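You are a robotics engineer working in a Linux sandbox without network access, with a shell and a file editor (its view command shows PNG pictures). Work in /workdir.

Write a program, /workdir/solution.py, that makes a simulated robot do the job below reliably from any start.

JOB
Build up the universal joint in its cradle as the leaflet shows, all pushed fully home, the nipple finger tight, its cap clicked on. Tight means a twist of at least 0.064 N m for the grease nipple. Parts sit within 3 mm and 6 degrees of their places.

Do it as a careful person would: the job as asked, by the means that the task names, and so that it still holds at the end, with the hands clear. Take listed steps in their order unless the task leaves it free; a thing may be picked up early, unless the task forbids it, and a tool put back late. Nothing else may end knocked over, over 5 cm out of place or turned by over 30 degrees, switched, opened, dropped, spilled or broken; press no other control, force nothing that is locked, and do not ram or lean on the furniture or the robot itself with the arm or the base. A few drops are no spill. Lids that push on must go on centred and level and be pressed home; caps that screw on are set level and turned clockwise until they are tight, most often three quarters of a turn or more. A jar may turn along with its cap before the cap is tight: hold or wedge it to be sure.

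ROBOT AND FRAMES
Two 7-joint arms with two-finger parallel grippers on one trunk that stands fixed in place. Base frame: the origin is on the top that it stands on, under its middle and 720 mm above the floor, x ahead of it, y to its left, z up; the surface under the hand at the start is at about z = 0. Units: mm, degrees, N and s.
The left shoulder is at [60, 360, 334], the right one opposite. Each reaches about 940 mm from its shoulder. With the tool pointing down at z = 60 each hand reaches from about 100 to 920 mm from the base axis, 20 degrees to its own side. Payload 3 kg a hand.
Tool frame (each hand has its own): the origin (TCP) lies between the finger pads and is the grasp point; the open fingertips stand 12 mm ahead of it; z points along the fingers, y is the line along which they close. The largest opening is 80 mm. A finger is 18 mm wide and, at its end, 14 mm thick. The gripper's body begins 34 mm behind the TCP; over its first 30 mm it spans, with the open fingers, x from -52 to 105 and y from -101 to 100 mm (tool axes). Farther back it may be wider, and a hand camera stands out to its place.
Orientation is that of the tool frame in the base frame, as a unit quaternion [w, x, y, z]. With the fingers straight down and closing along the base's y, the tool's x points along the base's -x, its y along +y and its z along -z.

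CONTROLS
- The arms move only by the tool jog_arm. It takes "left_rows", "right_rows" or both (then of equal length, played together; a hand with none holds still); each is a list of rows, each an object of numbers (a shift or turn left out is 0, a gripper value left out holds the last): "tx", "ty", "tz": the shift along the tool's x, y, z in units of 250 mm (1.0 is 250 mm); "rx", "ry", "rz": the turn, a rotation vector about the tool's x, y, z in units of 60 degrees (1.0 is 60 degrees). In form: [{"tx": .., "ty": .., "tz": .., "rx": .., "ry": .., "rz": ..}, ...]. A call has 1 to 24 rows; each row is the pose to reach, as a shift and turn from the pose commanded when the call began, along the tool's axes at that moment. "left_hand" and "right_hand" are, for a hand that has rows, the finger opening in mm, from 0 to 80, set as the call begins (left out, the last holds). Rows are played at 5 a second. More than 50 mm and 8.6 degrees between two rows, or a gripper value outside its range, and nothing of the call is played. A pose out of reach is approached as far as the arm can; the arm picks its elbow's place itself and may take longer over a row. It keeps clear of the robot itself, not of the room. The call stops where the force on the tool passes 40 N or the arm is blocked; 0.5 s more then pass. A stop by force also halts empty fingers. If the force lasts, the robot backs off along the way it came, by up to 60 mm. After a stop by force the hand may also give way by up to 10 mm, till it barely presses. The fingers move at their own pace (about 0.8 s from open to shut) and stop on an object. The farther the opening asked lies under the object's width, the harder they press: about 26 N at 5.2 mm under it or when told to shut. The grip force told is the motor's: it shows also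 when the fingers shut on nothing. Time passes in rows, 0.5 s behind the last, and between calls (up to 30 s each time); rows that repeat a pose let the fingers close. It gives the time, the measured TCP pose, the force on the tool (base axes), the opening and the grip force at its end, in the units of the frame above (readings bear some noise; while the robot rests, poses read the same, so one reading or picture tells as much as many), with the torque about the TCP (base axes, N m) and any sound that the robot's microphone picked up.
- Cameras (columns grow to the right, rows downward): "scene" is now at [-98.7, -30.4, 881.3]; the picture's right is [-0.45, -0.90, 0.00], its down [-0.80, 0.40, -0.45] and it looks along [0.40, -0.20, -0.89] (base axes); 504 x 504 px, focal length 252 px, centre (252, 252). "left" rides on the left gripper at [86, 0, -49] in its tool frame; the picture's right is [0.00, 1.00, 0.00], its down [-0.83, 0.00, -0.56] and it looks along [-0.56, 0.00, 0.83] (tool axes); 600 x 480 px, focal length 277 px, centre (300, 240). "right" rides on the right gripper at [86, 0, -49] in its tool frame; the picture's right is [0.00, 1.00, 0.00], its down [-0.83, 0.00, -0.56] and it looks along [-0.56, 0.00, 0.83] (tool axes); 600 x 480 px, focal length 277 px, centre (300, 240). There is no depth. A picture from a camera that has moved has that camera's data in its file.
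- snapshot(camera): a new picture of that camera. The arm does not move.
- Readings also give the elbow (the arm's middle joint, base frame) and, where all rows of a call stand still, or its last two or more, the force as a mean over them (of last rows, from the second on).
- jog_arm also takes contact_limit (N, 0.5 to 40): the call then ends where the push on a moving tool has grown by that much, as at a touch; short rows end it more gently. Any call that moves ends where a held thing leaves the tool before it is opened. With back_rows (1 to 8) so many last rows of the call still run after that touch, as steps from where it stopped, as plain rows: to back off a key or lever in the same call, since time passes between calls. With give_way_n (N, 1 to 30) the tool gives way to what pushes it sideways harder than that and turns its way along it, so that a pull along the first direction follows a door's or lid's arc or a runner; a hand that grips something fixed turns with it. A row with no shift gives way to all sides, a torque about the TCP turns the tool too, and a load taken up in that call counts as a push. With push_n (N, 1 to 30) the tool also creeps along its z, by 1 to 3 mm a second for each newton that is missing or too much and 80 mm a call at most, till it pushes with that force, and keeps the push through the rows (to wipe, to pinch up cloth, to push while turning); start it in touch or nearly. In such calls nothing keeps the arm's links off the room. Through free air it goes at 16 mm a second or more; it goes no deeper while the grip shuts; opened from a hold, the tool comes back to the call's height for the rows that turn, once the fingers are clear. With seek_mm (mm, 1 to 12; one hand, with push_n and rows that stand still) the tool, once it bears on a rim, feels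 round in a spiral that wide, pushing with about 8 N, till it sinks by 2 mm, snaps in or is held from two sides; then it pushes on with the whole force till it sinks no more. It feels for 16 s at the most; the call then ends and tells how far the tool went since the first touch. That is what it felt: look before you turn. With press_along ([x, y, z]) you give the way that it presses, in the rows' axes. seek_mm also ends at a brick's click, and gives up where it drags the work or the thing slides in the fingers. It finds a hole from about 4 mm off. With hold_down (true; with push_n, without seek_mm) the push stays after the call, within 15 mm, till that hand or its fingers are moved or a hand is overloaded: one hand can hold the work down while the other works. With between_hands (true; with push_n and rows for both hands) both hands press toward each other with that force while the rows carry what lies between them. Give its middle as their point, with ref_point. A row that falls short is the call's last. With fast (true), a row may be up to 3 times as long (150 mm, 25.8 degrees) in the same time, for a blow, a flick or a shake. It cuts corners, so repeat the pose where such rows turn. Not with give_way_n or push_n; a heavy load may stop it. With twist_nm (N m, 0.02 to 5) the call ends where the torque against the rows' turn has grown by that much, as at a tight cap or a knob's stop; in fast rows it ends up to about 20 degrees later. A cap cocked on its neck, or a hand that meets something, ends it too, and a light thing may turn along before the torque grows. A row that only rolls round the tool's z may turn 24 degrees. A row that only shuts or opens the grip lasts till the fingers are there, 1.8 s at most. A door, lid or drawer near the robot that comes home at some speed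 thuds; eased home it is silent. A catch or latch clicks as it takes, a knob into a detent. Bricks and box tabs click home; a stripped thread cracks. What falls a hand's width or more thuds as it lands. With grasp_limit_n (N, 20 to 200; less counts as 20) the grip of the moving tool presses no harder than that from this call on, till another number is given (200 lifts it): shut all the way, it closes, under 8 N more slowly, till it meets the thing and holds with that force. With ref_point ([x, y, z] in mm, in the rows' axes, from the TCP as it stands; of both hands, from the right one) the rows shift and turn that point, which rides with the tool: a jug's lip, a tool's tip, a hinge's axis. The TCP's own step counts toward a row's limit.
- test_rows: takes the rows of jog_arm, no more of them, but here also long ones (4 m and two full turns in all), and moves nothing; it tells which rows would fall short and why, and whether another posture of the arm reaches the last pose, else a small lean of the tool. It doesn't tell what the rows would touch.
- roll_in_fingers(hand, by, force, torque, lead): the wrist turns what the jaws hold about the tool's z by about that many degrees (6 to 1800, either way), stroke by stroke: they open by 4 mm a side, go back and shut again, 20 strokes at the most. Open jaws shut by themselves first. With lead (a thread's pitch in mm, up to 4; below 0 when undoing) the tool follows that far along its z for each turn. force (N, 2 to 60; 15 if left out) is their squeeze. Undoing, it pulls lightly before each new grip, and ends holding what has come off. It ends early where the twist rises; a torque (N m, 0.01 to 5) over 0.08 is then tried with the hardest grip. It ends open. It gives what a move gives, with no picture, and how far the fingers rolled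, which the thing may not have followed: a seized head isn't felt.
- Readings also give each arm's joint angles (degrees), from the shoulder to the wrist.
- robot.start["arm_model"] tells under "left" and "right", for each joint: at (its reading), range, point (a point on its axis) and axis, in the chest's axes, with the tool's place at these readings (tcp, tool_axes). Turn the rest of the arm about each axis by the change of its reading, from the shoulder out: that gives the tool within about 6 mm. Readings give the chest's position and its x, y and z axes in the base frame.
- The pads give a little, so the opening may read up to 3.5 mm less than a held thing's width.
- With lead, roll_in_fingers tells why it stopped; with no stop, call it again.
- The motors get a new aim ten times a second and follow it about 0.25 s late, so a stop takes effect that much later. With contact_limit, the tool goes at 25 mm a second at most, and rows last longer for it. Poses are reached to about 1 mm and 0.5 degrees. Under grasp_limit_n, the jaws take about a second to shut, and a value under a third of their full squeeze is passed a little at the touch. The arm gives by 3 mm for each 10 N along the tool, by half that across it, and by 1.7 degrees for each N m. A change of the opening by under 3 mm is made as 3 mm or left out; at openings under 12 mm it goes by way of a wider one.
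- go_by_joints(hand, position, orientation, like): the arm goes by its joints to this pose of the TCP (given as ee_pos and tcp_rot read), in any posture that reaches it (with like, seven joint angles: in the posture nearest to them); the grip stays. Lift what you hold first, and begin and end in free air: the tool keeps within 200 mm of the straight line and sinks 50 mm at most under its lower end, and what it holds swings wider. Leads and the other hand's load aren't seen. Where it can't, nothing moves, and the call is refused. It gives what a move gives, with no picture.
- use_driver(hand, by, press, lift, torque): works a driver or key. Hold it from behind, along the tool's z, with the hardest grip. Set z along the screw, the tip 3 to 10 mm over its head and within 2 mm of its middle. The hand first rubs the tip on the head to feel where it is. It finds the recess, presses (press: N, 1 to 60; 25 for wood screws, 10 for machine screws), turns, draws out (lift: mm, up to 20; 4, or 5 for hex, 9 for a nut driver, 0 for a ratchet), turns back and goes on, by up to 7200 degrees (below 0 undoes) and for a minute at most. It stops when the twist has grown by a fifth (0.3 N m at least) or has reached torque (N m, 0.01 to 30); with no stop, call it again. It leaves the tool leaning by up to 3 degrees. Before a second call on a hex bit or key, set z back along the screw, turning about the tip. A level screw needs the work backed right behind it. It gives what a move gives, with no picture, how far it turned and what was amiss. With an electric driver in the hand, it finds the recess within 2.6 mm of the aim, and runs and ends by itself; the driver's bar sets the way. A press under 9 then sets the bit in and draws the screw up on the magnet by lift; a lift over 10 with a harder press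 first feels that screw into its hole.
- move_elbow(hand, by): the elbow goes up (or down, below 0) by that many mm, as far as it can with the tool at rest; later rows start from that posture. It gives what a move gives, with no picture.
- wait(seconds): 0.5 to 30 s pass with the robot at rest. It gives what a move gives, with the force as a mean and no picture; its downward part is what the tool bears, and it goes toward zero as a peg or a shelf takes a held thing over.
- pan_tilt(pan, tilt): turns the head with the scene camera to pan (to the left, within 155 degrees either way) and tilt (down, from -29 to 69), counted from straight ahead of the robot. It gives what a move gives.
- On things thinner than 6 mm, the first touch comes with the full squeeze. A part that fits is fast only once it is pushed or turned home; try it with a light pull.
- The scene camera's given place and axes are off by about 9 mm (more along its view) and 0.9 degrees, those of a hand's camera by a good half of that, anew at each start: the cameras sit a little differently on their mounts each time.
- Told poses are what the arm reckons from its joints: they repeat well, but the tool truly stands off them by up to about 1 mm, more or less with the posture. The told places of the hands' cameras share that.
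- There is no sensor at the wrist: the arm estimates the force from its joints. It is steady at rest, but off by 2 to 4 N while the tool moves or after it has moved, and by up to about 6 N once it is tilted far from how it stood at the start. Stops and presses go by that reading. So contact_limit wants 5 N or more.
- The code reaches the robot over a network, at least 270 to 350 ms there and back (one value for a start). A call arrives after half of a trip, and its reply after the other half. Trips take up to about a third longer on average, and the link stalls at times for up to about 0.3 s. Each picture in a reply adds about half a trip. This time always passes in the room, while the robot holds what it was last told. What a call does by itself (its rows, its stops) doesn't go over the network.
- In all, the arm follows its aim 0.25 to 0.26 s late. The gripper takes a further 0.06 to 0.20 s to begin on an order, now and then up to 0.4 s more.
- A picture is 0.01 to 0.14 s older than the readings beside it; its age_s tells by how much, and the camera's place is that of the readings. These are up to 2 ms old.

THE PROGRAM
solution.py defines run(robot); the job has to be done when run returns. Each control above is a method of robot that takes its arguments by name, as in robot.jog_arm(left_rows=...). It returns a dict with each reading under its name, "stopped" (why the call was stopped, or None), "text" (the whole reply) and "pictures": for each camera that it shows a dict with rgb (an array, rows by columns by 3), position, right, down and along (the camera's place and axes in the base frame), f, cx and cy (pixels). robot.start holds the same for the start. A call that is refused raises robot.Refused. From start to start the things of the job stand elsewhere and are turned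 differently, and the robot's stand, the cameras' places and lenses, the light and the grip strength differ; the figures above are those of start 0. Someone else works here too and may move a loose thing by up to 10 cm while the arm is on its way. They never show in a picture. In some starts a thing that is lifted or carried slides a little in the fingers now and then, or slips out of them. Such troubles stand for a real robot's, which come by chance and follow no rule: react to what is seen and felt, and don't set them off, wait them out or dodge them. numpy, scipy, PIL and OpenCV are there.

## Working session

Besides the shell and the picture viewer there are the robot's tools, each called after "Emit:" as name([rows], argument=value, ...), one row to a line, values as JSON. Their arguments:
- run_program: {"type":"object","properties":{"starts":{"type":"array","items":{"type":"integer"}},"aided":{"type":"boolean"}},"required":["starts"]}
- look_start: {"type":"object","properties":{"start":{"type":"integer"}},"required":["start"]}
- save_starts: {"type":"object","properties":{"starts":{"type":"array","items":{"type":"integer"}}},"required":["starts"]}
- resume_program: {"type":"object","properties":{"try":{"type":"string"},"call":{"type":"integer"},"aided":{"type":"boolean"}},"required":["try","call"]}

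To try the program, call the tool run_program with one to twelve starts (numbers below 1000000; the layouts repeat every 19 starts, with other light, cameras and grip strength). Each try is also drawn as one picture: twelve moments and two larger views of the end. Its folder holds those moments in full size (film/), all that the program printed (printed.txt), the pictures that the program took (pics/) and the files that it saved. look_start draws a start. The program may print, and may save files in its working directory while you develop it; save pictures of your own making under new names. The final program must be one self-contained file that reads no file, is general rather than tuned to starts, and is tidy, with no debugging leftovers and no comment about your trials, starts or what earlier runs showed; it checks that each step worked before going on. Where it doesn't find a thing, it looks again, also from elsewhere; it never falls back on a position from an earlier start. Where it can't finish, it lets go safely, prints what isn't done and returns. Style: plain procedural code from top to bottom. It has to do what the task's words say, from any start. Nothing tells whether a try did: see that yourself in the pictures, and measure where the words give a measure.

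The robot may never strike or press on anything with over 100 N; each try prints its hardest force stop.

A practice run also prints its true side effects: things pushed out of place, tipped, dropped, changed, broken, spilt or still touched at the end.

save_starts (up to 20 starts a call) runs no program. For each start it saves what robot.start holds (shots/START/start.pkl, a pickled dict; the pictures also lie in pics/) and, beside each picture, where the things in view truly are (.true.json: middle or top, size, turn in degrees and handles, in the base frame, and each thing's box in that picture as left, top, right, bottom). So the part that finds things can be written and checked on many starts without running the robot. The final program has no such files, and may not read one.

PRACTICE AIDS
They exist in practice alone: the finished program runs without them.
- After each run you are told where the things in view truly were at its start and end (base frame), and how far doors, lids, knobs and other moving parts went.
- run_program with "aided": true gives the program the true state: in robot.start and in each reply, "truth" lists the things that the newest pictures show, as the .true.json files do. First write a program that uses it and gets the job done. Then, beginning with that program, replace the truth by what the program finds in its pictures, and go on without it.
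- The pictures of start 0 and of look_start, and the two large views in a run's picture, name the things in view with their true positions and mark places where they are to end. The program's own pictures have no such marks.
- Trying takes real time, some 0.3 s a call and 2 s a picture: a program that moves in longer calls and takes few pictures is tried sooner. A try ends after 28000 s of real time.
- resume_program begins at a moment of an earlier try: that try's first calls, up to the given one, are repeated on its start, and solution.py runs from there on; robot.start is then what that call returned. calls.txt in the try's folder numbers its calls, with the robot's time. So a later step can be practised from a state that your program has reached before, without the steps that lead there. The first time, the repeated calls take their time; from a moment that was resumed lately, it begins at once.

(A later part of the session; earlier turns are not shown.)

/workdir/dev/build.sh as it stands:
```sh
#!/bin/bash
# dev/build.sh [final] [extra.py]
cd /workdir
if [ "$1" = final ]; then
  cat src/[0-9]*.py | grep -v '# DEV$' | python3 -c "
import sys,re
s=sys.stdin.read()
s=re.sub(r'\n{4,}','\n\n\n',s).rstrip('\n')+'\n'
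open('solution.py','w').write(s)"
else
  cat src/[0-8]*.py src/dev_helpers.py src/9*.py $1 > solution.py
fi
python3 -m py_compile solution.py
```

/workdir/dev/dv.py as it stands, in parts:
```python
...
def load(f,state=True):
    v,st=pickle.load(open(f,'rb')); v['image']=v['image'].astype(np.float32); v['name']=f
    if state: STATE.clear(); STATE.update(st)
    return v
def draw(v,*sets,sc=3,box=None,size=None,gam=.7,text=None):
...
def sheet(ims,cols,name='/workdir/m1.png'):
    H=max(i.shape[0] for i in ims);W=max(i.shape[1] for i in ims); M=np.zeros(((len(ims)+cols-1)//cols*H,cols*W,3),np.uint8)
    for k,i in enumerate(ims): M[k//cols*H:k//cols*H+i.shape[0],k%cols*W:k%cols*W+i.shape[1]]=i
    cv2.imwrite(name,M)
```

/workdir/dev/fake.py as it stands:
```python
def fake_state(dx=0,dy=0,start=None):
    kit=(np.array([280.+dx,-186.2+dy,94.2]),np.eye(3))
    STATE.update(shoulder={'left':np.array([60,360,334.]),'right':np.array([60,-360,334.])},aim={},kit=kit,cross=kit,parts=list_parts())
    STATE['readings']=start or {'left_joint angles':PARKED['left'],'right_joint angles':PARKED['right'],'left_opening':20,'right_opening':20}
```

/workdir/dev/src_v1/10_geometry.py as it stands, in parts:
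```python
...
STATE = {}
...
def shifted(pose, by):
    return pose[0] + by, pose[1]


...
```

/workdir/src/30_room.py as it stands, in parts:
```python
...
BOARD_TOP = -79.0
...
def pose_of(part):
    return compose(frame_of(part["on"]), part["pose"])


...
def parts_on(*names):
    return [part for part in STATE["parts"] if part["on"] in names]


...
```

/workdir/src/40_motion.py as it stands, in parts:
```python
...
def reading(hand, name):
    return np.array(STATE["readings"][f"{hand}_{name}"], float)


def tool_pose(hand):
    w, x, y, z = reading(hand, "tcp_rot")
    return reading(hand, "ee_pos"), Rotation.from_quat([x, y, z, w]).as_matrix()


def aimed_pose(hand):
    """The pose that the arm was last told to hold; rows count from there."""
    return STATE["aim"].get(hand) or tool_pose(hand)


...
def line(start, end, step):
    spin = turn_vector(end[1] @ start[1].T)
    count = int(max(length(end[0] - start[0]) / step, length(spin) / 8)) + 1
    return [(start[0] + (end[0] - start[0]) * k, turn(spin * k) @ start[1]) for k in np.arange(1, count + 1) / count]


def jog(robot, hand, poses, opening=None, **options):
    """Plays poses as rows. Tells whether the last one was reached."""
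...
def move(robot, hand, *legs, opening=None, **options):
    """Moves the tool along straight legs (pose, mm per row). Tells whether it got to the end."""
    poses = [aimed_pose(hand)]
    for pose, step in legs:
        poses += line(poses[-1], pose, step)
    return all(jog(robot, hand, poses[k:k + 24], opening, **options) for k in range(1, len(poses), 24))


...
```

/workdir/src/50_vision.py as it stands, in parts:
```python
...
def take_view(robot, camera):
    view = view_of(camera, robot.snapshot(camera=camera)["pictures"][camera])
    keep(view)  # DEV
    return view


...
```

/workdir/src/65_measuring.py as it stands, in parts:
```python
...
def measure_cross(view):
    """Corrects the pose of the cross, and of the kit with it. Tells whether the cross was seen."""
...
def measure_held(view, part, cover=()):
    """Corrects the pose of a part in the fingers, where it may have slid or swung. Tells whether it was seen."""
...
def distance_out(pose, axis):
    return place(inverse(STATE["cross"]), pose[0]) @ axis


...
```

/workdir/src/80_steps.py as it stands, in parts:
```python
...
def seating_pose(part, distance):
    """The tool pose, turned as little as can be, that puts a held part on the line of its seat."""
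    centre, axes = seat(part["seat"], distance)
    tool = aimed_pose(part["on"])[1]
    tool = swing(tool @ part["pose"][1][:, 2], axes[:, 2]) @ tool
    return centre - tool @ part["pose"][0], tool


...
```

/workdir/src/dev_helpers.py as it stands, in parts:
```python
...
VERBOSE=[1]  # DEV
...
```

View /workdir/m1.png

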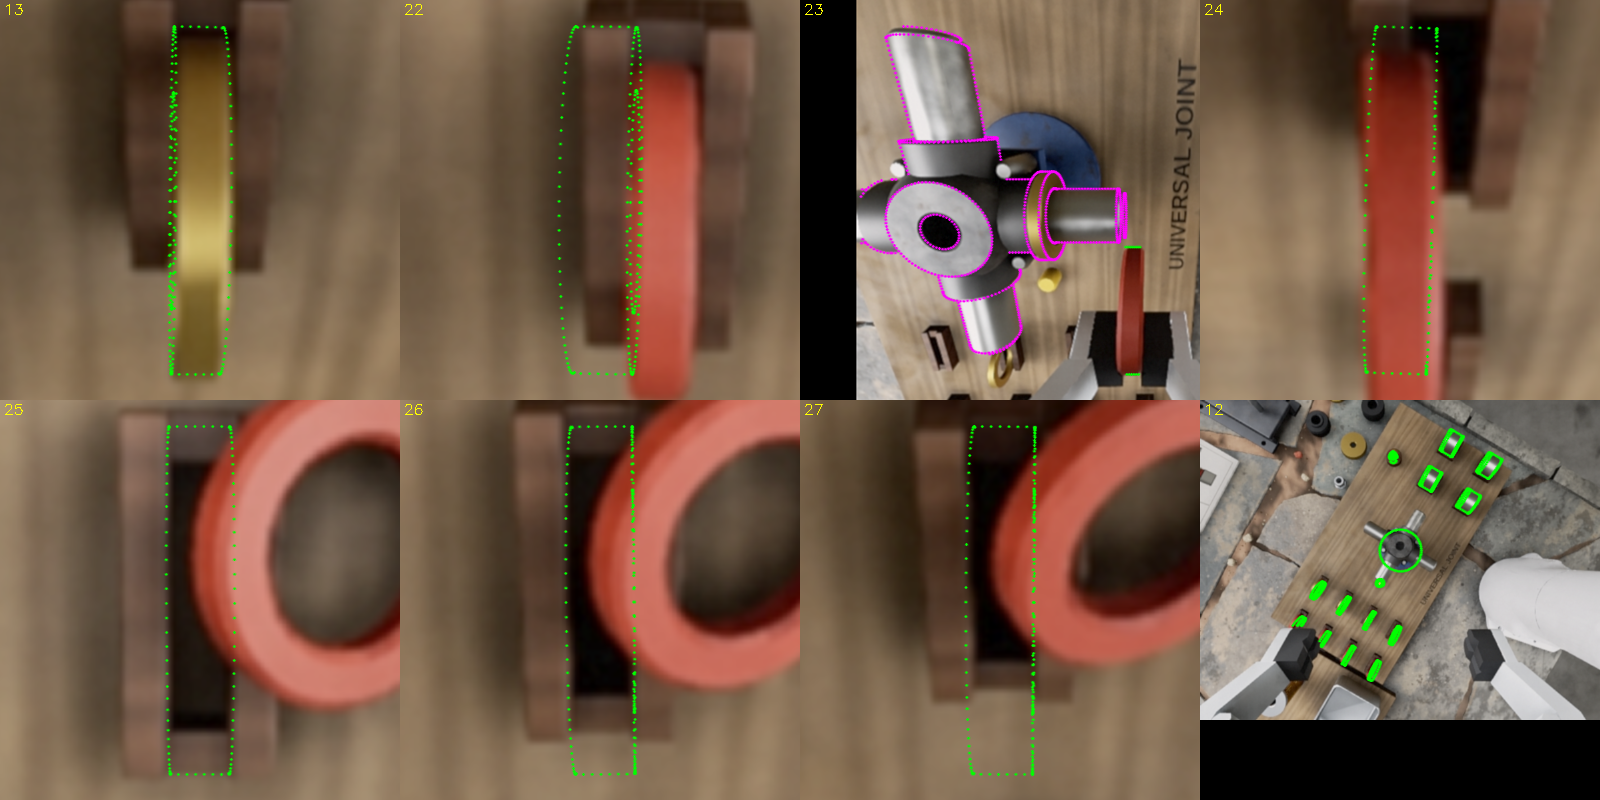

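```bash
cd /workdir; grep -h "resting" runs/022_*/printed.txt runs/018_*/printed.txt| cut -c1-120; python3 dev/show.py 22:3 5 320 9 15 22 29 32 33 35 36 38 41; cp m1.png m2.png; grep -h "STEP\|taken\|pushed\|seated\|held\|roll\|slipped" runs/022_start3/printed.txt runs/022_start10/printed.txt | cut -c1-200
```

```text
   resting v9 dust ring [371.06 -85.8   33.04] [ 0.52  0.75 -0.07] [ 1.  0. -0.] 0.91
   resting v16 seal [371.15  -6.09  32.55] [-0.86 -0.15 -0.07] [ 1. -0. -0.] 0.87
   resting v21 seal [370.75  -7.05  32.46] [ 0.21 -1.23 -0.09] [ 1.   -0.03 -0.01] 0.9
   resting v28 cup [ 265.58 -383.72   33.77] [ 0.51  0.7  -0.38] [1.   0.01 0.04] 0.83
   resting v33 nipple [ 434.58 -386.35   33.  ] [-0.27 -0.56 -0.01] [-0. -0.  1.] 0.86
   resting v41 cap [ 498.83 -458.24    6.92] [-1.39 -3.2  -0.04] [-0. -0.  1.] 0.89
   resting v13 dust ring [ 416.01 -117.69   33.17] [ 0.96 -1.73  0.04] [ 1.    0.   -0.01] 0.67
   resting v9 dust ring [429.71 -37.    33.14] [ 0.75  0.23 -0.07] [ 1.   -0.01  0.  ] 0.96
   resting v16 seal [429.79  42.72  32.56] [ 0.09 -0.51 -0.09] [ 1.   -0.01  0.  ] 0.83
   resting v17 seal [429.17  42.77  32.58] [-0.62  0.05  0.02] [ 1.    0.   -0.01] 0.88
   resting v18 seal [429.17  42.28  32.58] [-0.   -0.49  0.01] [ 1.    0.   -0.01] 0.87
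   resting v25 cup [ 266.4  -334.1    34.69] [0.84 0.59 0.1 ] [ 1. -0.  0.] 0.78
   resting v30 nipple [ 436.23 -335.59   33.46] [ 0.77  0.4  -0.  ] [ 0. -0.  1.] 0.81
   resting v38 cap [ 181.43 -316.59    7.59] [-1.46 -0.83 -0.04] [-0.    0.01  1.  ] 0.87
   resting v13 dust ring [ 415.39 -171.19   33.12] [ 4.23 -4.39 -0.05] [ 1.   -0.03 -0.02] 0.65
   resting v22 seal [411.33 -86.87  32.58] [-0.86  0.04  0.01] [1.   0.01 0.03] 0.65
   resting v24 seal [410.54 -95.35  32.52] [ 1.44 -8.39 -0.06] [ 1.   -0.01  0.04] 0.68
   resting v25 seal [414.24 -88.73  32.52] [ 3.7   6.62 -0.  ] [ 1.   -0.    0.03] 0.74
   resting v26 seal [414.94 -87.58  32.5 ] [ 0.7   1.15 -0.02] [1.   0.   0.02] 0.49
   resting v27 seal [414.94 -86.23  32.46] [-0.    1.35 -0.04] [ 1.   -0.    0.01] 0.36
   resting v9 dust ring [429.82 -36.42  33.8 ] [ 0.81  0.54 -0.09] [ 1.   -0.02  0.  ] 0.97
   resting v11 dust ring [ 421.39 -189.95   33.4 ] [-1.13 -0.48  0.03] [ 1.   -0.03 -0.02] 0.96
STEP dust ring [-1. -0. -0.] None kit 36.3 calls 25
STEP dust ring [-1. -0. -0.] [-1. -0. -0.] left 53.8 calls 32
   held v10 dust ring 1 [0.1  0.   0.08] 1.0 [0.19 0.09]
   held v11 dust ring 1 [0.01 0.   0.01] 1.0 [0.2 0.1]
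   taken to 53.93 
   seated v12 dust ring [-1. -0. -0.] 52.66 tilt 0.1 0.96
STEP dust ring [-1. -0. -0.] [-1. -0. -0.] cross 71.6 calls 41
   pushed to 33.44 [-5.5 -2.6 -1.1]
   seated v14 dust ring [-1. -0. -0.] 32.66 tilt 0.4 0.76
   seated v15 dust ring [-1. -0. -0.] 32.85 tilt 0.1 0.87
STEP seal [-1. -0. -0.] None kit 90.9 calls 52
STEP seal [-1. -0. -0.] None kit 106.6 calls 59
STEP seal [-1. -0. -0.] None kit 116.4 calls 65
STEP seal [-1. -0. -0.] [-1. -0. -0.] left 132.3 calls 73
   held v19 seal 1 [-0.22 -0.   -0.18] 1.0 [ 0.39 -0.03]
   held v20 seal 1 [0. 0. 0.] 0.88 [ 0.4  -0.01]
   taken to 57.45 
   seated v21 seal [-1. -0. -0.] 56.95 tilt 0.1 0.83
STEP seal [-1. -0. -0.] [-1. -0. -0.] cross 149.0 calls 82
   pushed to 39.3 [-2.3  0.3  0.8]
   seated v23 seal [-1. -0. -0.] 37.6 tilt 0.2 1.0
   seated v24 seal [-1. -0. -0.] 39.61 tilt 0.1 0.62
STEP cup [-1. -0. -0.] None kit 168.3 calls 93
STEP cup [-1. -0. -0.] [-1. -0. -0.] left 188.4 calls 100
   held v26 cup [-0.15  0.02  0.38] [-0.   3.3 -0.3]  0.97
   held v27 cup [-0.33  0.05  0.1 ] [-0. -0. -0.]  0.97
   taken to 55.89 
   seated v28 cup [-1. -0. -0.] 56.05 tilt 1.4 0.86
   seated v29 cup [-1. -0. -0.] 55.9 tilt 0.2 0.84
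STEP nipple [0. 0. 1.] None kit 212.2 calls 113
STEP nipple [0. 0. 1.] [0. 0. 1.] left 226.5 calls 120
   held v31 nipple [-0.46 -0.    0.21] [-0.  -0.4  0. ]  0.75
   held v32 nipple [-0.25  0.06  0.15] [-0.1 -0.2  0. ]  0.7
   taken to 27.69 
   seated v33 nipple [0. 0. 1.] 28.09 tilt 0.3 0.91
STEP nipple [0. 0. 1.] [0. 0. 1.] cross 240.6 calls 128
   seated v34 nipple [0. 0. 1.] 27.91 tilt 0.1 0.89
   roll l 289.2 [330.9, -184.9, 126.8] e  F [0.0, -0.1, 0.3] op 24.3 0.0 J [20, 37, 46, 112, -37, 46, -154]  {'fingers rolled': 720.0, 'strokes': 5} 
   roll l 334.1 [330.9, -185.7, 123.6] e  F [0.1, -1.1, -1.5] op 24.3 0.1 J [28, 34, 37, 113, -29, 43, -89]  {'fingers rolled': 498.0, 'strokes': 5} the twist at the wrist rose to the torque asked for
   seated v36 nipple [0. 0. 1.] 23.21 tilt 0.2 0.92
   seated v37 cup [-1. -0. -0.] 55.55 tilt 0.6 0.91
STEP cap [0. 0. 1.] None kit 341.5 calls 141
STEP cap [0. 0. 1.] [0. 0. 1.] left 359.3 calls 150
   held v39 cap [-0.24 -0.06 -0.11] [ 0.1 -0.2 -0.1]  0.83
   held v40 cap [ 0.23 -0.06 -0.17] [ 0.  -0.3 -0. ]  0.82
   taken to 33.19 snap
   seated v41 cap [0. 0. 1.] 33.26 tilt 0.1 0.83
   seated v42 cup [-1. -0. -0.] 55.33 tilt 1.1 0.89
STEP dust ring [-1. -0. -0.] None kit 36.0 calls 25
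STEP dust ring [-1. -0. -0.] [-1. -0. -0.] left 53.5 calls 32
   held v10 dust ring 1 [-0.13  0.   -0.11] 1.0 [0.17 0.1 ]
   held v11 dust ring 1 [-0.01  0.   -0.01] 1.0 [0.14 0.11]
   held v11 dust ring 223 [-1.13  0.    1.39] 1.0 [0.14 0.11]
   held v11 dust ring 983 [-1.13  0.    1.39] 1.0 [0.14 0.11]
   taken to 54.07 
   seated v12 dust ring [-1. -0. -0.] 54.16 tilt 0.5 0.83
STEP dust ring [-1. -0. -0.] [-1. -0. -0.] cross 71.6 calls 41
   pushed to 33.47 [-6.9  1.7 -0.4]
   seated v14 dust ring [-1. -0. -0.] 32.77 tilt 0.5 0.76
   seated v15 dust ring [-1. -0. -0.] 32.97 tilt 0.4 0.8
STEP seal [-1. -0. -0.] None kit 91.2 calls 52
STEP seal [-1. -0. -0.] [-1. -0. -0.] left 106.4 calls 59
   held v17 seal 1 [-0.22  0.   -0.18] 0.88 [ 0.43 -0.06]
   held v18 seal 1 [-0.01  0.   -0.01] 0.88 [ 0.43 -0.04]
   taken to 63.66 
STEP seal [-1. -0. -0.] [-1. -0. -0.] left 123.0 calls 68
   held v19 seal 1 [ 0.03 -0.    0.02] 0.88 [ 0.4  -0.06]
   held v20 seal 1 [ 0. -0.  0.] 0.88 [ 0.39 -0.06]
   taken to 63.55 
STEP seal [-1. -0. -0.] [-1. -0. -0.] kit 150.2 calls 82
STEP seal [-1. -0. -0.] [-1. -0. -0.] left 163.7 calls 89
   held v22 seal 1 [-0.03 -0.   -0.02] 0.0 [0.42 0.35]
   held v22 seal 223 [1.03 0.   1.03] 1.0 [ 0.39 -0.02]
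   held v23 seal 1 [-0.03 -0.   -0.02] 1.0 [ 0.44 -0.01]
   taken to 57.37 
   seated v24 seal [-1. -0. -0.] 57.04 tilt 0.3 0.84
STEP seal [-1. -0. -0.] [-1. -0. -0.] cross 182.7 calls 99
   pushed to 38.93 [-7.2  2.9  1.5]
   seated v26 seal [-1. -0. -0.] 38.08 tilt 0.5 0.91
   seated v27 seal [-1. -0. -0.] 38.35 tilt 0.4 0.94
STEP cup [-1. -0. -0.] None kit 201.3 calls 110
STEP cup [-1. -0. -0.] [-1. -0. -0.] left 222.5 calls 118
   held v29 cup [0.23 0.17 0.56] [-0.   0.  -0.2]  0.96
   held v30 cup [-0.16  0.02  0.05] [-0.  -0.1  0.1]  0.93
   taken to 56.22 
   seated v31 cup [-1. -0. -0.] 56.53 tilt 0.4 0.89
   seated v32 cup [-1. -0. -0.] 56.23 tilt 0.4 0.81
STEP nipple [0. 0. 1.] None kit 245.9 calls 131
STEP nipple [0. 0. 1.] [0. 0. 1.] right 265.2 calls 140
   held v34 nipple [-0.6  -0.01 -0.19] [-0.   0.6 -0. ]  0.83
   held v35 nipple [ 0.08 -0.   -0.04] [0.1 0.2 0. ]  0.76
   taken to 27.91 
   seated v36 nipple [0. 0. 1.] 30.09 tilt 0.3 0.88
STEP nipple [0. 0. 1.] [0. 0. 1.] cross 279.9 calls 149
   seated v37 nipple [0. 0. 1.] 28.1 tilt 0.3 0.92
   roll l 340.1 [330.3, -235.2, 127.6] e  F [2.7, 1.3, 0.8] op 24.1 0.1 J [32, 40, 38, 102, -33, 49, -125]  {'fingers rolled': 720.0, 'strokes': 5} 
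   roll l 385.1 [330.3, -235.4, 126.3] e  F [0.8, 0.2, 0.1] op 24.1 0.0 J [37, 38, 31, 103, -26, 46, -70]  {'fingers rolled': 537.0, 'strokes': 5} the twist at the wrist rose to the torque asked for
   seated v39 nipple [0. 0. 1.] 23.23 tilt 0.5 0.92
   seated v40 cup [-1. -0. -0.] 56.04 tilt 0.5 0.83
STEP cap [0. 0. 1.] None kit 390.4 calls 166
STEP cap [0. 0. 1.] [0. 0. 1.] right 414.6 calls 177
   held v42 cap [-0.1  -0.    0.26] [0.  0.4 0. ]  0.84
   held v43 cap [-0.17  0.    0.16] [0.  0.3 0. ]  0.82
   taken to 32.81 snap
   seated v44 cap [0. 0. 1.] 33.85 tilt 0.2 0.85
   seated v45 cup [-1. -0. -0.] 55.91 tilt 0.6 0.83
```

View /workdir/m2.png

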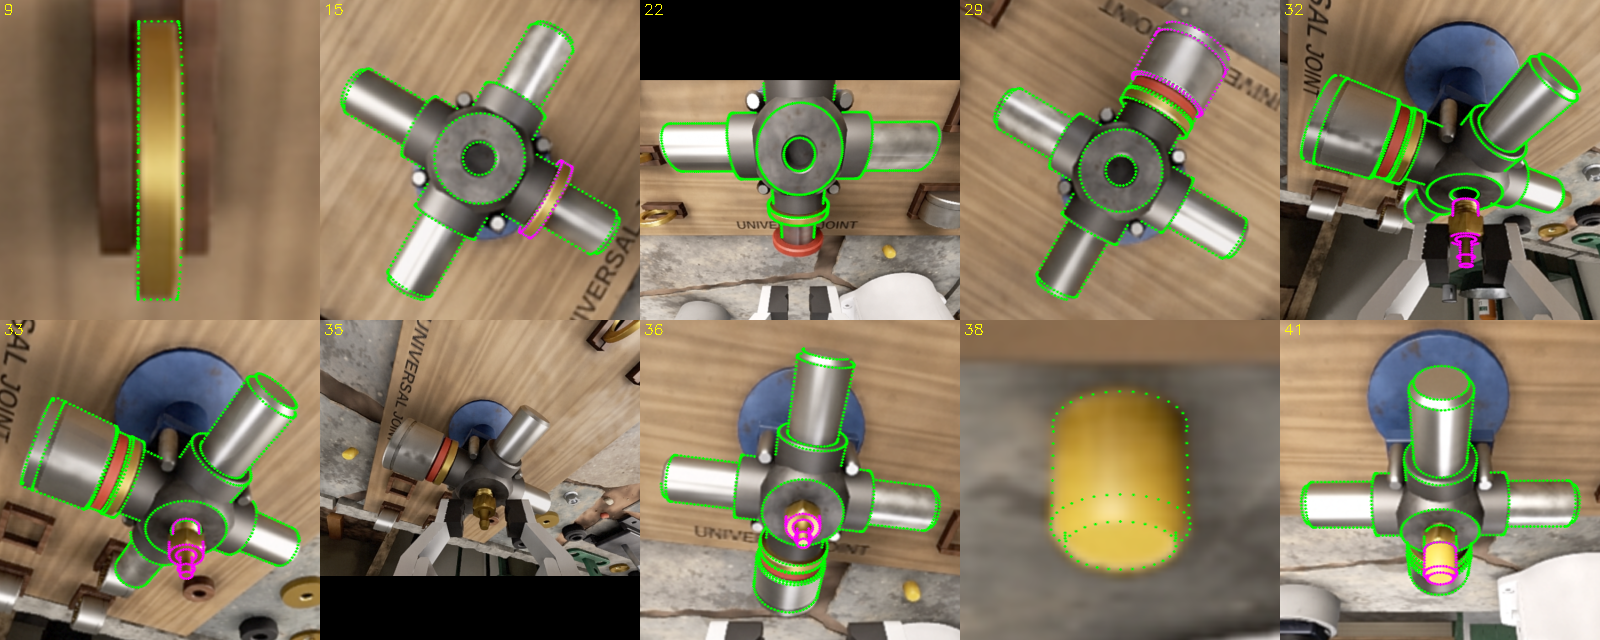

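```bash
cd /workdir; awk '/STEP seal/{f=1} /STEP cup/{f=0} f' runs/022_start3/printed.txt | grep -v goq | cut -c1-260 | head -24; echo; awk '/STEP seal/{f=1} /STEP cup/{f=0} f' runs/022_start10/printed.txt | grep -v goq | cut -c1-200 | head -52; python3 dev/show.py 22:10 4 400 16-23
```

```text
STEP seal [-1. -0. -0.] None kit 90.9 calls 52
   begin left merit 1.14 at [429.7  21.6  37.7] z [-0. -0. -1.] x [ 0.  1. -0.]
   resting v16 seal [429.79  42.72  32.56] [ 0.09 -0.51 -0.09] [ 1.   -0.01  0.  ] 0.83
   jog l 102.3 [429.5, 21.2, 37.2] e [0.0, 0.1, -0.4, 0.5] F [-1.7, 1.5, -1.7] op 18.4 0.2 J [78, 31, -30, 133, 39, 24, -75]   
   jog l 104.0 [429.0, 21.1, 37.2] e [-0.5, -0.0, -0.4, 0.2] F [-0.8, -0.6, -0.3] op 17.3 43.9 J [78, 31, -30, 133, 39, 24, -76]   
   jog l 106.6 [428.9, 21.1, 97.3] e [-0.3, -0.1, -0.3, 0.3] F [-0.5, -1.8, -2.8] op 18.2 0.0 J [84, 22, -38, 136, 28, 29, -68]   
STEP seal [-1. -0. -0.] None kit 106.6 calls 59
   begin left merit 1.08 at [429.5  23.2  43. ] z [ 0.   -0.26 -0.97] x [ 0.01  0.97 -0.26]
   resting v17 seal [429.17  42.77  32.58] [-0.62  0.05  0.02] [ 1.    0.   -0.01] 0.88
   jog l 114.6 [429.7, 26.3, 53.5] e [0.4, 3.1, 10.5, 0.3] F [1.0, -1.1, -0.2] op 18.2 0.1 J [33, 23, 12, 139, 40, 10, -86]   stopped in row 12 (left hand): the force on the tool changed by as muc
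   jog l 116.4 [430.1, 42.2, 111.9] e [-0.0, 0.5, 0.4, 0.3] F [-1.3, -1.4, -2.1] op 18.2 0.1 J [34, 12, 8, 144, 35, 17, -82]   
STEP seal [-1. -0. -0.] None kit 116.4 calls 65
   begin left merit 1.09 at [429.2  64.4  37.6] z [-0.01 -0.   -1.  ] x [ 0. -1.  0.]
   resting v18 seal [429.17  42.28  32.58] [-0.   -0.49  0.01] [ 1.    0.   -0.01] 0.87
   jog l 128.5 [429.5, 63.9, 37.6] e [0.3, 0.0, 0.0, 0.3] F [-1.2, 0.7, 0.0] op 18.2 0.0 J [96, 39, -50, 135, 62, 33, 86]   
   jog l 130.1 [429.4, 63.5, 39.1] e [0.2, -0.4, 1.5, 0.1] F [-2.0, 0.1, 4.7] op 5.3 44.1 J [96, 39, -50, 135, 62, 33, 86]   
   jog l 132.3 [428.5, 64.4, 147.2] e [-0.5, 0.5, -0.4, 0.1] F [-0.7, -2.2, -1.6] op 5.3 44.5 J [117, 28, -75, 140, 43, 42, 98]   
STEP seal [-1. -0. -0.] [-1. -0. -0.] left 132.3 calls 73
   begin left merit 0.97 at [ 260.3 -206.5  101.3] z [-0.  0. -1.] x [0. 1. 0.]
   held v19 seal 1 [-0.22 -0.   -0.18] 1.0 [ 0.39 -0.03]
   cross v19 [ 331.2  -185.73   94.32] [ 0.02 -0.01 -0.1 ] 0.68
   jog l 141.3 [259.6, -206.5, 100.1] e [-0.6, 0.1, -0.6, 0.3] F [-1.2, -1.4, 1.4] op 5.3 44.1 J [75, 29, -4, 116, 3, 36, -22]   
   cross v20 [ 331.41 -185.74   94.18] [ 0.04 -0.07  0.01] 0.59
   held v20 seal 1 [0. 0. 0.] 0.88 [ 0.4  -0.01]

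STEP seal [-1. -0. -0.] None kit 91.2 calls 52
   begin left merit 1.14 at [372.  -27.5  37.6] z [-0.  0. -1.] x [0. 1. 0.]
   resting v16 seal [371.15  -6.09  32.55] [-0.86 -0.15 -0.07] [ 1. -0. -0.] 0.87
   jog l 102.6 [371.2, -28.2, 37.7] e [0.1, -0.5, 0.1, 0.2] F [-0.2, 2.8, 2.7] op 17.7 0.1 J [78, 28, -23, 135, 31, 21, -61]   
   jog l 104.2 [371.3, -28.1, 37.6] e [0.2, -0.4, 0.0, 0.2] F [-0.2, 2.8, 2.5] op 5.5 34.5 J [78, 28, -23, 135, 31, 21, -61]   
   jog l 106.4 [370.6, -27.6, 147.1] e [-0.7, 0.1, -0.5, 0.3] F [-0.2, 0.7, -2.8] op 5.5 34.2 J [89, 12, -36, 138, 13, 33, -48]   
STEP seal [-1. -0. -0.] [-1. -0. -0.] left 106.4 calls 59
   begin left merit 0.92 at [ 260.2 -212.    99.3] z [-0.  0. -1.] x [-0.02 -1.   -0.  ]
   held v17 seal 1 [-0.22  0.   -0.18] 0.88 [ 0.43 -0.06]
   cross v17 [ 330.28 -235.19   93.08] [ 0.08 -0.03 -0.8 ] 0.69
   jog l 115.7 [259.7, -212.9, 98.3] e [0.1, -0.5, 0.4, 0.2] F [-0.5, 1.5, 2.2] op 5.5 34.0 J [42, 34, 30, 114, -25, 39, -184]   
   cross v18 [ 330.38 -234.96   93.24] [ 0.03 -0.09 -0.95] 0.59
   held v18 seal 1 [-0.01  0.   -0.01] 0.88 [ 0.43 -0.04]
   jog l 120.0 [267.1, -212.8, 98.2] e [-6.4, -0.6, 0.2, 0.2] F [-3.3, 1.8, 0.2] op 5.5 34.6 J [41, 34, 29, 113, -26, 39, -184]   stopped in row 14 (left hand): the force on the tool changed by as muc
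   taken to 63.66 
   jog l 121.2 [260.5, -211.3, 98.4] e [0.7, 0.7, 0.4, 0.3] F [1.3, 1.8, -0.4] op 5.5 34.4 J [42, 34, 30, 114, -26, 40, -183]   
   jog l 123.0 [259.4, -211.6, 157.5] e [-0.4, 0.6, -0.5, 0.3] F [0.0, 1.8, -0.6] op 5.5 34.2 J [39, 27, 34, 114, -21, 45, -186]   
STEP seal [-1. -0. -0.] [-1. -0. -0.] left 123.0 calls 68
   begin left merit 0.82 at [ 259.7 -214.   103.5] z [ 0.    0.26 -0.97] x [-0.02 -0.96 -0.26]
   held v19 seal 1 [ 0.03 -0.    0.02] 0.88 [ 0.4  -0.06]
   cross v19 [ 330.3  -234.93   93.19] [ 0.04 -0.01 -0.84] 0.67
   jog l 128.6 [259.5, -214.4, 103.3] e [-0.1, -0.3, -0.2, 0.1] F [-2.3, -0.1, 0.8] op 5.5 33.8 J [50, 38, 25, 100, -23, 61, -184]   
   cross v20 [ 330.26 -234.71   93.21] [ 0.11 -0.06 -0.92] 0.62
   held v20 seal 1 [ 0. -0.  0.] 0.88 [ 0.39 -0.06]
   jog l 133.1 [267.2, -214.8, 103.8] e [-6.1, -0.8, 0.3, 0.4] F [-2.6, -0.7, -0.1] op 5.5 33.4 J [49, 39, 25, 100, -23, 62, -186]   stopped in row 15 (left hand): the force on the tool changed by as 
   taken to 63.55 
   jog l 134.3 [259.7, -212.7, 103.2] e [0.1, 1.1, -0.3, 0.4] F [-0.9, -1.5, -0.1] op 5.5 34.3 J [50, 38, 26, 100, -23, 62, -184]   
   jog l 136.1 [259.5, -229.2, 161.3] e [0.1, 0.3, -0.1, 0.4] F [-1.0, 1.9, -2.6] op 5.5 33.6 J [49, 35, 28, 96, -21, 69, -186]   
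   begin left merit 0.84 at [370.5 -25.6  42.9] z [-0.   -0.26 -0.97] x [ 0.    0.97 -0.26]
   jog l 147.4 [370.0, -26.2, 42.7] e [-0.5, -0.6, -0.2, 0.2] F [1.3, 2.8, 1.3] op 5.5 34.0 J [45, 25, 10, 139, 49, 6, -85]   
   jog l 150.2 [370.0, -9.7, 101.0] e [-0.5, 0.2, 0.2, 0.3] F [1.5, 1.1, -1.4] op 11.6 0.1 J [49, 13, 4, 145, 41, 12, -77]   
STEP seal [-1. -0. -0.] [-1. -0. -0.] kit 150.2 calls 82
   begin left merit 1.03 at [370.6  15.8  37.6] z [-0.  0. -1.] x [-0. -1. -0.]
   resting v21 seal [370.75  -7.05  32.46] [ 0.21 -1.23 -0.09] [ 1.   -0.03 -0.01] 0.9
   jog l 159.6 [371.2, 14.1, 37.5] e [-0.1, -0.4, 0.0, 0.3] F [0.2, 1.6, -0.7] op 17.4 0.1 J [-11, 38, 50, 137, -63, 32, -180]   
   jog l 161.5 [371.3, 14.2, 37.5] e [-0.0, -0.3, 0.0, 0.4] F [0.2, 1.6, -0.6] op 5.5 33.8 J [-11, 38, 50, 137, -63, 32, -180]   
   jog l 163.7 [371.3, 14.7, 146.9] e [-0.6, 0.2, -0.6, 0.3] F [1.4, 2.5, -1.8] op 5.5 34.0 J [-32, 27, 77, 141, -42, 41, -194]   
STEP seal [-1. -0. -0.] [-1. -0. -0.] left 163.7 calls 89
   begin left merit 0.96 at [ 259.  -254.8   98.1] z [-0.  0. -1.] x [0.01 1.   0.  ]
   held v22 seal 1 [-0.03 -0.   -0.02] 0.0 [0.42 0.35]
   held v22 seal 223 [1.03 0.   1.03] 1.0 [ 0.39 -0.02]
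   cross v22 [ 330.4  -234.82   93.09] [ 0.02  0.05 -0.56] 0.64
   jog l 175.0 [259.3, -256.5, 98.8] e [-0.0, -0.1, -0.4, 0.3] F [1.9, 1.5, 0.6] op 5.5 33.7 J [67, 35, 5, 104, -4, 41, -15]   
   cross v23 [ 330.81 -235.63   92.96] [ 0.08  0.04 -0.53] 0.53
   held v23 seal 1 [-0.03 -0.   -0.02] 1.0 [ 0.44 -0.01]
   jog l 179.9 [273.4, -257.1, 99.0] e [-0.0, 0.3, 0.0, 0.2] F [-0.9, 2.3, -2.0] op 5.5 33.9 J [66, 36, 5, 103, -4, 41, -16]   
   taken to 57.37 
   jog l 182.7 [273.3, -257.3, 159.0] e [-0.4, 0.2, 0.0, 0.2] F [-0.6, 1.3, -0.7] op 11.6 0.0 J [66, 30, 6, 103, -4, 47, -17]   
   cross v24 [ 330.42 -235.03   93.03] [ 0.04  0.02 -0.23] 0.72
   seated v24 seal [-1. -0. -0.] 57.04 tilt 0.3 0.84
STEP seal [-1. -0. -0.] [-1. -0. -0.] cross 182.7 calls 99
   begin left merit 0.97 at [ 255.8 -234.7   96.6] z [-0.  0. -1.] x [-1.  0.  0.]
```

View /workdir/m1.png

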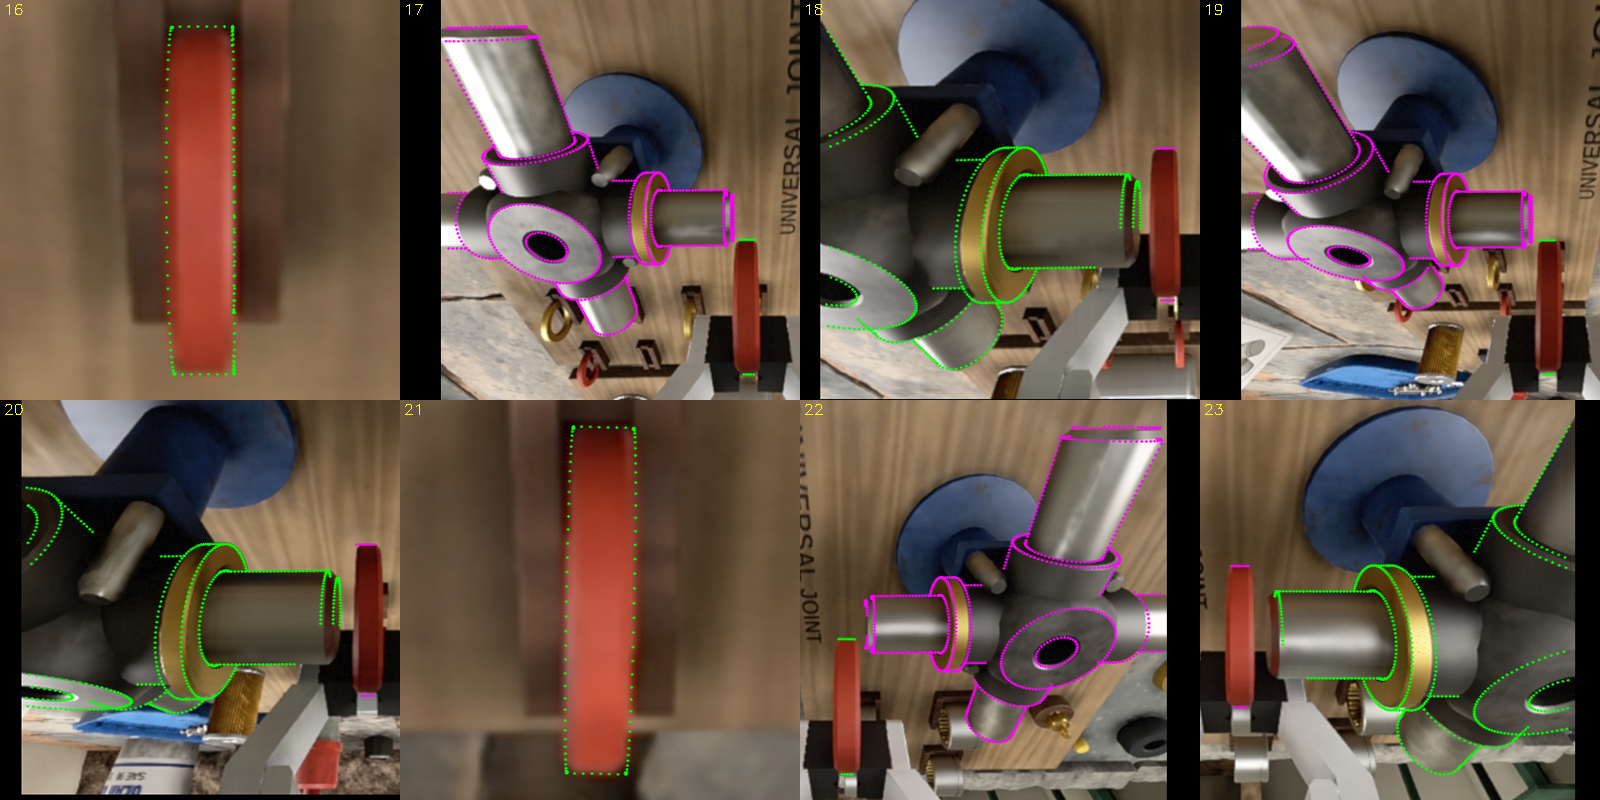

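```bash
cd /workdir; sed -n 58,72p runs/022_start10/calls.txt | cut -c1-150; cat > dev/t_slot.py <<'EOF'
exec(open('/workdir/dev/dv.py').read())
ims=[]
for f,c in (('022_start4/v025',(413.6,-89.5)),('022_start3/v017',(429.2,42.5)),('022_start10/v021',(370.7,-7)),('022_start3/v009',(429.7,-37))):
    v=load(f'/workdir/runs/{f}.pkl'); z0=STATE['kit'][0][2]+BOARD_TOP
    def box(h,hx,hy):
        C=np.array([(-hx,-hy),(hx,-hy),(hx,hy),(-hx,hy),(-hx,-hy)])+c
        return np.vstack([np.linspace(np.r_[a,z0+h],np.r_[b,z0+h],14) for a,b in zip(C,C[1:])])
    P=box(0,8.5,20); 
    ims.append(draw(v,P,box(8.5,8.5,20),box(12,8.5,20),size=700))
sheet(ims,2)
EOF
python3 dev/t_slot.py
```

```text
58 104.2 s jog_arm
59 106.4 s jog_arm
60 109.5 s go_by_joints
61 111.7 s go_by_joints
62 112.0 s test_rows
63 112.3 s snapshot
64 115.7 s jog_arm
65 116.0 s snapshot
66 120.0 s jog_arm
67 121.2 s jog_arm
68 123.0 s jog_arm
69 124.6 s go_by_joints
70 124.9 s test_rows
71 125.2 s snapshot
72 128.6 s jog_arm
```

View /workdir/m1.png

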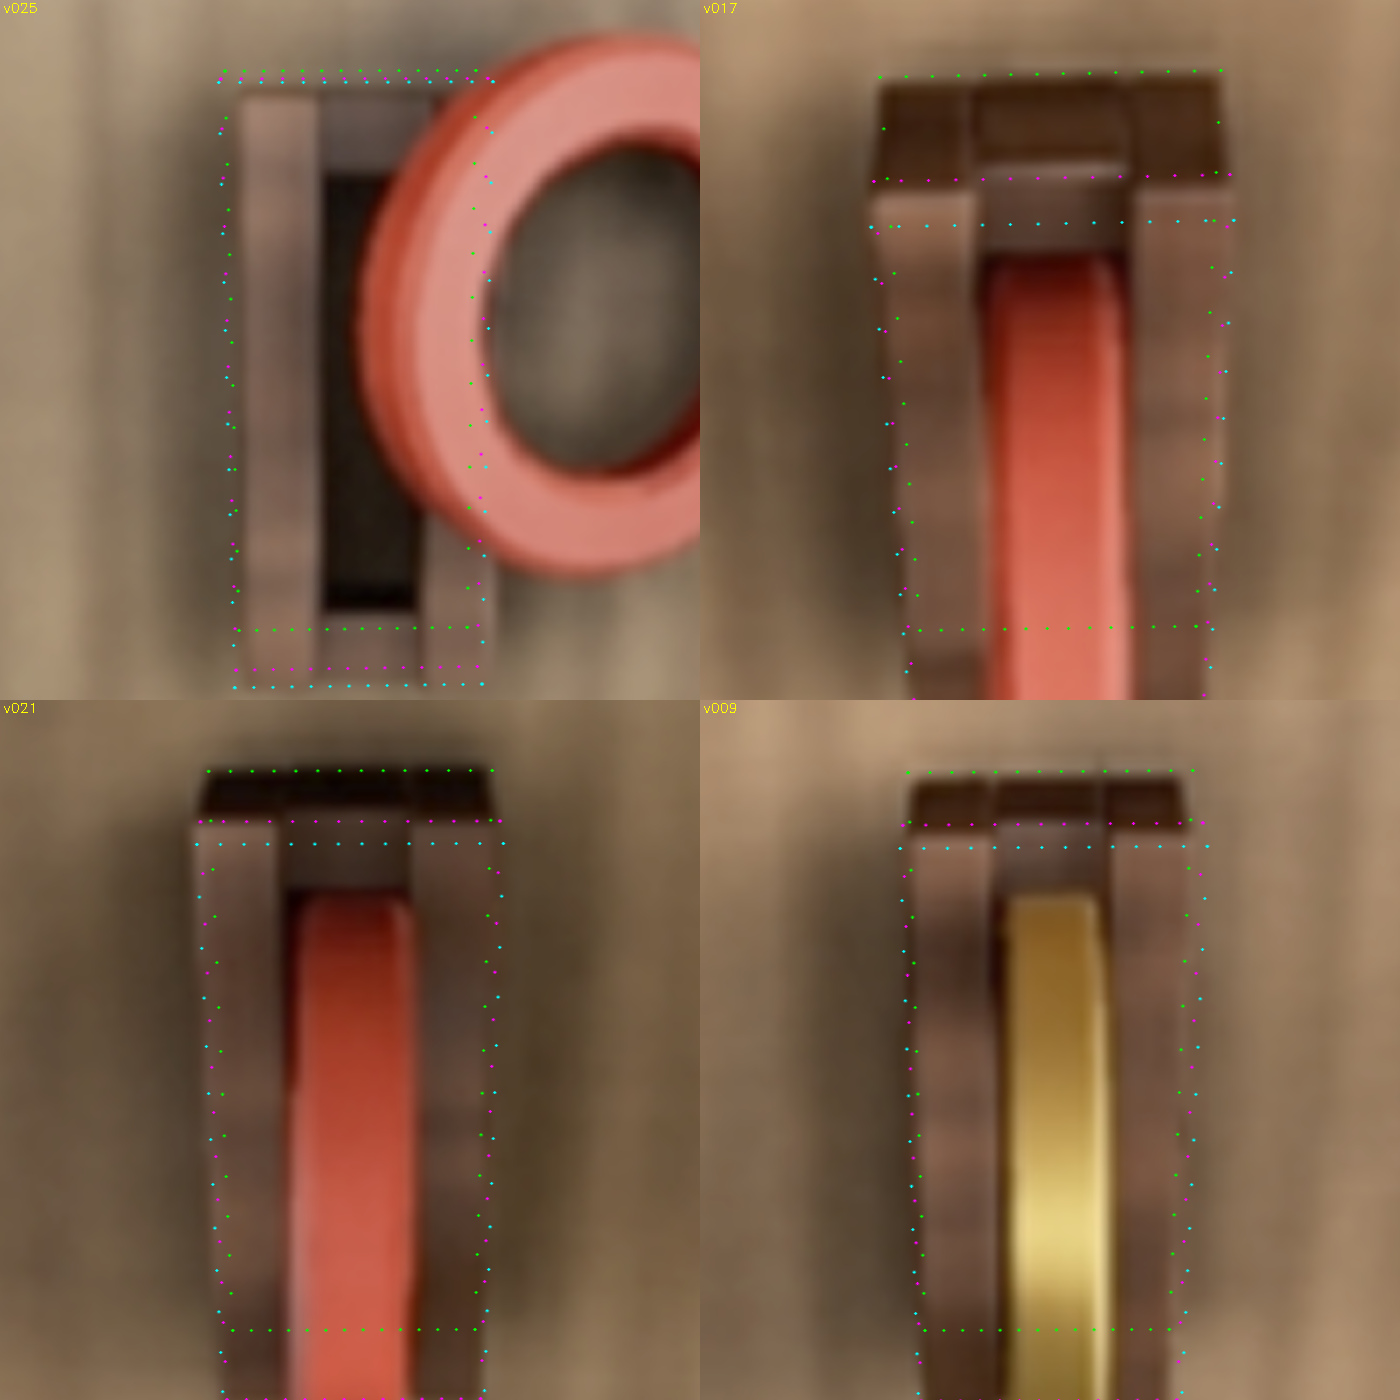

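```bash
cd /workdir; cat > dev/embed.py <<'EOF'
# embed.py file.pkl : prints code that restores STATE from a kept view
import sys,pickle,base64,zlib
v,st=pickle.load(open(sys.argv[1],'rb'))
st={k:x for k,x in st.items() if k!='readings'}
print("import base64,zlib\ndef restore(robot):\n    STATE.update(pickle.loads(zlib.decompress(base64.b64decode(%r)))); STATE['readings']=robot.start"%base64.b64encode(zlib.compress(pickle.dumps(st))).decode())
EOF
python3 dev/embed.py runs/022_start10/v018.pkl > dev/x_tol.py; cat >> dev/x_tol.py <<'EOF'
def run(robot):
    restore(robot); VERBOSE[0]=0
    hand='left'; part=parts_on(hand)[0]; axis=part['seat']
    view=take_view(robot,hand); measure_cross(view); measure_held(view,part)
    R=aimed_pose(hand)[1]
    def attempt(dx,dz,limit=8,dither=0):
        off=R@[dx,0,dz]
        a,b,c=(shifted(seating_pose(part,d),off) for d in (70,67.5,57.3))
        move(robot,hand,(a,3),(b,2.6))
        p0=tool_pose(hand)[0]; f0=reading(hand,'wrist_force')
        if dither:
            L=line(b,c,0.45)
            poses=[shifted(p,R@[np.cos(k*1.26),0,np.sin(k*1.26)]*dither*(k<len(L)-3)) for k,p in enumerate(L)]
            jog(robot,hand,poses,contact_limit=limit)
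        else: move(robot,hand,(c,0.9),contact_limit=limit)
        if part['on']!=hand: raise SystemExit
        print('try',dx,dz,limit,dither,'real off',(R.T@(p0-seating_pose(part,67.5)[0])).round(1),'to',distance_out(pose_of(part),axis).round(1),'off',(R.T@(tool_pose(hand)[0]-seating_pose(part,distance_out(pose_of(part),axis))[0])).round(1),'F',(R.T@(reading(hand,'wrist_force')-f0)).round(1),bool(STATE['readings']['stopped']),STATE['readings']['t'])
        move(robot,hand,(a,3))
    for dz in (-2,-1,0,1,2):
        for dx in (-2,-1,0,1,2):
            attempt(dx,dz)
    view=take_view(robot,hand); measure_cross(view); measure_held(view,part)
EOF
dev/build.sh dev/x_tol.py
```

```text
(no output)
```

Emit:
resume_program(try="022_start10", call=64, aided=true)

```text
start 10: the program ran to its end; ended at 256 s after 77 calls; force stops 0; side effects: uj seal2 is still touched; picture: runs/023_start10/film.png
truly, at the start (base frame, mm): needle cup middle [265.0, -385.0, 34.0], turned -90.0 degrees; dust ring middle [371.0, -87.0, 33.0], turned -90.0 degrees; rubber seal middle [371.0, -7.0, 33.0], turned -90.0 degrees; needle cup middle [350.0, -385.0, 34.0], turned -90.0 degrees; dust ring middle [429.0, -87.0, 33.0], turned -90.0 degrees; rubber seal middle [429.0, -7.0, 33.0], turned -90.0 degrees; needle cup middle [350.0, -465.0, 34.0], turned -90.0 degrees; grease nipple middle [435.0, -386.0, 33.0], turned -90.0 degrees; dust cap middle [499.0, -458.0, 7.0], turned -71.0 degrees; new filter element middle [420.0, 116.0, 50.0], turned -90.0 degrees; wing nut middle [350.0, 291.0, 157.0], turned -90.0 degrees; filter cover middle [350.0, 291.0, 106.0], turned -90.0 degrees; lorry joint cross middle [330.0, -236.0, 94.0], turned -90.0 degrees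; pebble middle [655.0, -16.0, 4.0], turned -71.0 degrees; scrap tin middle [290.0, 116.0, 33.0], turned -90.0 degrees; pebble middle [650.0, -77.0, 5.0], turned 53.0 degrees
truly, at the end (base frame, mm): rubber seal middle [255.0, -7.0, 33.0], turned -90.0 degrees; needle cup middle [265.0, -385.0, 34.0], turned -90.0 degrees; dust ring middle [313.0, -87.0, 33.0], turned -90.0 degrees; rubber seal middle [313.0, -7.0, 33.0], turned -90.0 degrees; needle cup middle [265.0, -465.0, 34.0], turned -90.0 degrees; dust ring middle [297.0, -236.0, 94.0], turned 90.0 degrees; rubber seal middle [259.0, -237.0, 91.0], turned 84.0 degrees; needle cup middle [350.0, -385.0, 34.0], turned -90.0 degrees; dust ring middle [429.0, -87.0, 33.0], turned -90.0 degrees; rubber seal middle [429.0, -7.0, 33.0], turned -90.0 degrees; needle cup middle [350.0, -465.0, 34.0], turned -90.0 degrees; grease nipple middle [435.0, -386.0, 33.0], turned -90.0 degrees; dust cap middle [499.0, -458.0, 7.0], turned -71.0 degrees; lorry joint cross middle [331.0, -236.0, 94.0], turned -90.0 degrees; joint board middle [350.0, -236.0, 50.0], turned -90.0 degrees; flange nut middle [542.0, -275.0, 7.0], turned 0.0 degrees
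33, 113, -29, 40, -182]   stopped in row 10 (left hand): the force on the tool changed by as muc
try 0 1 8 0 real off [-0.2 -0.2  0.9] to 63.3 off [-0.5 -0.1  0.6] F [-0.3  1.7  1. ] True 219.6
   jog l 224.6 [265.9, -213.5, 96.2] e [-7.6, 0.0, -0.7, 0.1] F [-0.8, 1.8, 0.3] op 5.5 34.4 J [38, 36, 33, 113, -29, 40, -182]   stopped in row 8 (left hand): the force on the tool changed by as much
try 1 1 8 0 real off [1.3 0.8 1.7] to 64.9 off [ 1.1 -0.   1.7] F [-0.9  1.2 -0.4] True 224.6
   jog l 229.4 [265.5, -214.5, 96.9] e [-8.0, 0.0, -0.0, 0.5] F [0.3, 0.4, 0.2] op 5.5 33.7 J [38, 36, 33, 112, -29, 40, -182]   stopped in row 8 (left hand): the force on the tool changed by as much
try 2 1 8 0 real off [2.2 0.3 1.2] to 65.1 off [2.1 0.2 1. ] F [-0.1  0.6  0.6] True 229.4
   jog l 235.0 [267.4, -210.8, 96.8] e [-6.1, -0.3, 0.9, 0.5] F [0.6, 1.3, 0.7] op 5.5 33.9 J [38, 35, 33, 113, -29, 40, -182]   stopped in row 11 (left hand): the force on the tool changed by as muc
try -2 2 8 0 real off [-1.5 -0.4  1.8] to 63.6 off [-1.6 -0.2  1.1] F [-0.6 -0.8 -1.9] True 235.0
   jog l 240.1 [266.0, -211.1, 95.4] e [-7.5, 0.4, -0.5, 0.3] F [-0.5, 2.3, 0.8] op 5.5 34.0 J [38, 36, 33, 113, -30, 40, -182]   stopped in row 8 (left hand): the force on the tool changed by as much
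try -1 2 8 0 real off [-0.9  0.3  2.8] to 64.8 off [-1.3  0.   2.5] F [-0.6  0.7 -0.6] True 240.1
   jog l 245.0 [265.8, -212.0, 95.9] e [-7.7, 0.5, -0.0, 0.5] F [-0.1, 2.6, 0.5] op 5.5 34.1 J [38, 36, 33, 113, -30, 41, -182]   stopped in row 8 (left hand): the force on the tool changed by as much
try 0 2 8 0 real off [-0.2  1.   3.2] to 65.1 off [-0.4 -0.1  2.2] F [-0.5  0.8  0.1] True 245.0
   jog l 249.8 [265.7, -213.5, 95.9] e [-7.8, 0.0, -0.0, 0.3] F [-0.8, 2.2, 1.2] op 5.5 33.9 J [38, 36, 33, 113, -30, 40, -181]   stopped in row 8 (left hand): the force on the tool changed by as much
try 1 2 8 0 real off [1.4 0.5 2.4] to 65.0 off [1.1 0.1 2. ] F [-1.   1.2 -0.6] True 249.8
   jog l 254.4 [264.8, -214.7, 95.5] e [-8.7, -0.2, -0.4, 0.2] F [-2.5, 0.9, 0.8] op 5.5 33.8 J [38, 36, 34, 112, -30, 40, -182]   stopped in row 7 (left hand): the force on the tool changed by as much
try 2 2 8 0 real off [ 2.7 -0.1  2.2] to 66.0 off [ 2.3 -0.   2.4] F [-0.4  0.7 -0.4] True 254.4
   cross v2 [ 330.44 -235.93   92.92] [ 0.06 -0.21 -1.1 ] 0.53
   held v2 seal 1 [ 0.17 -0.    0.14] 0.25 [0.27 0.01]
   held v2 seal 223 [ 0.09 -0.    1.57] 0.5 [ 0.23 -0.04]
   held v2 seal 983 [ 0.09 -0.    1.57] 0.5 [ 0.23 -0.04]
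```

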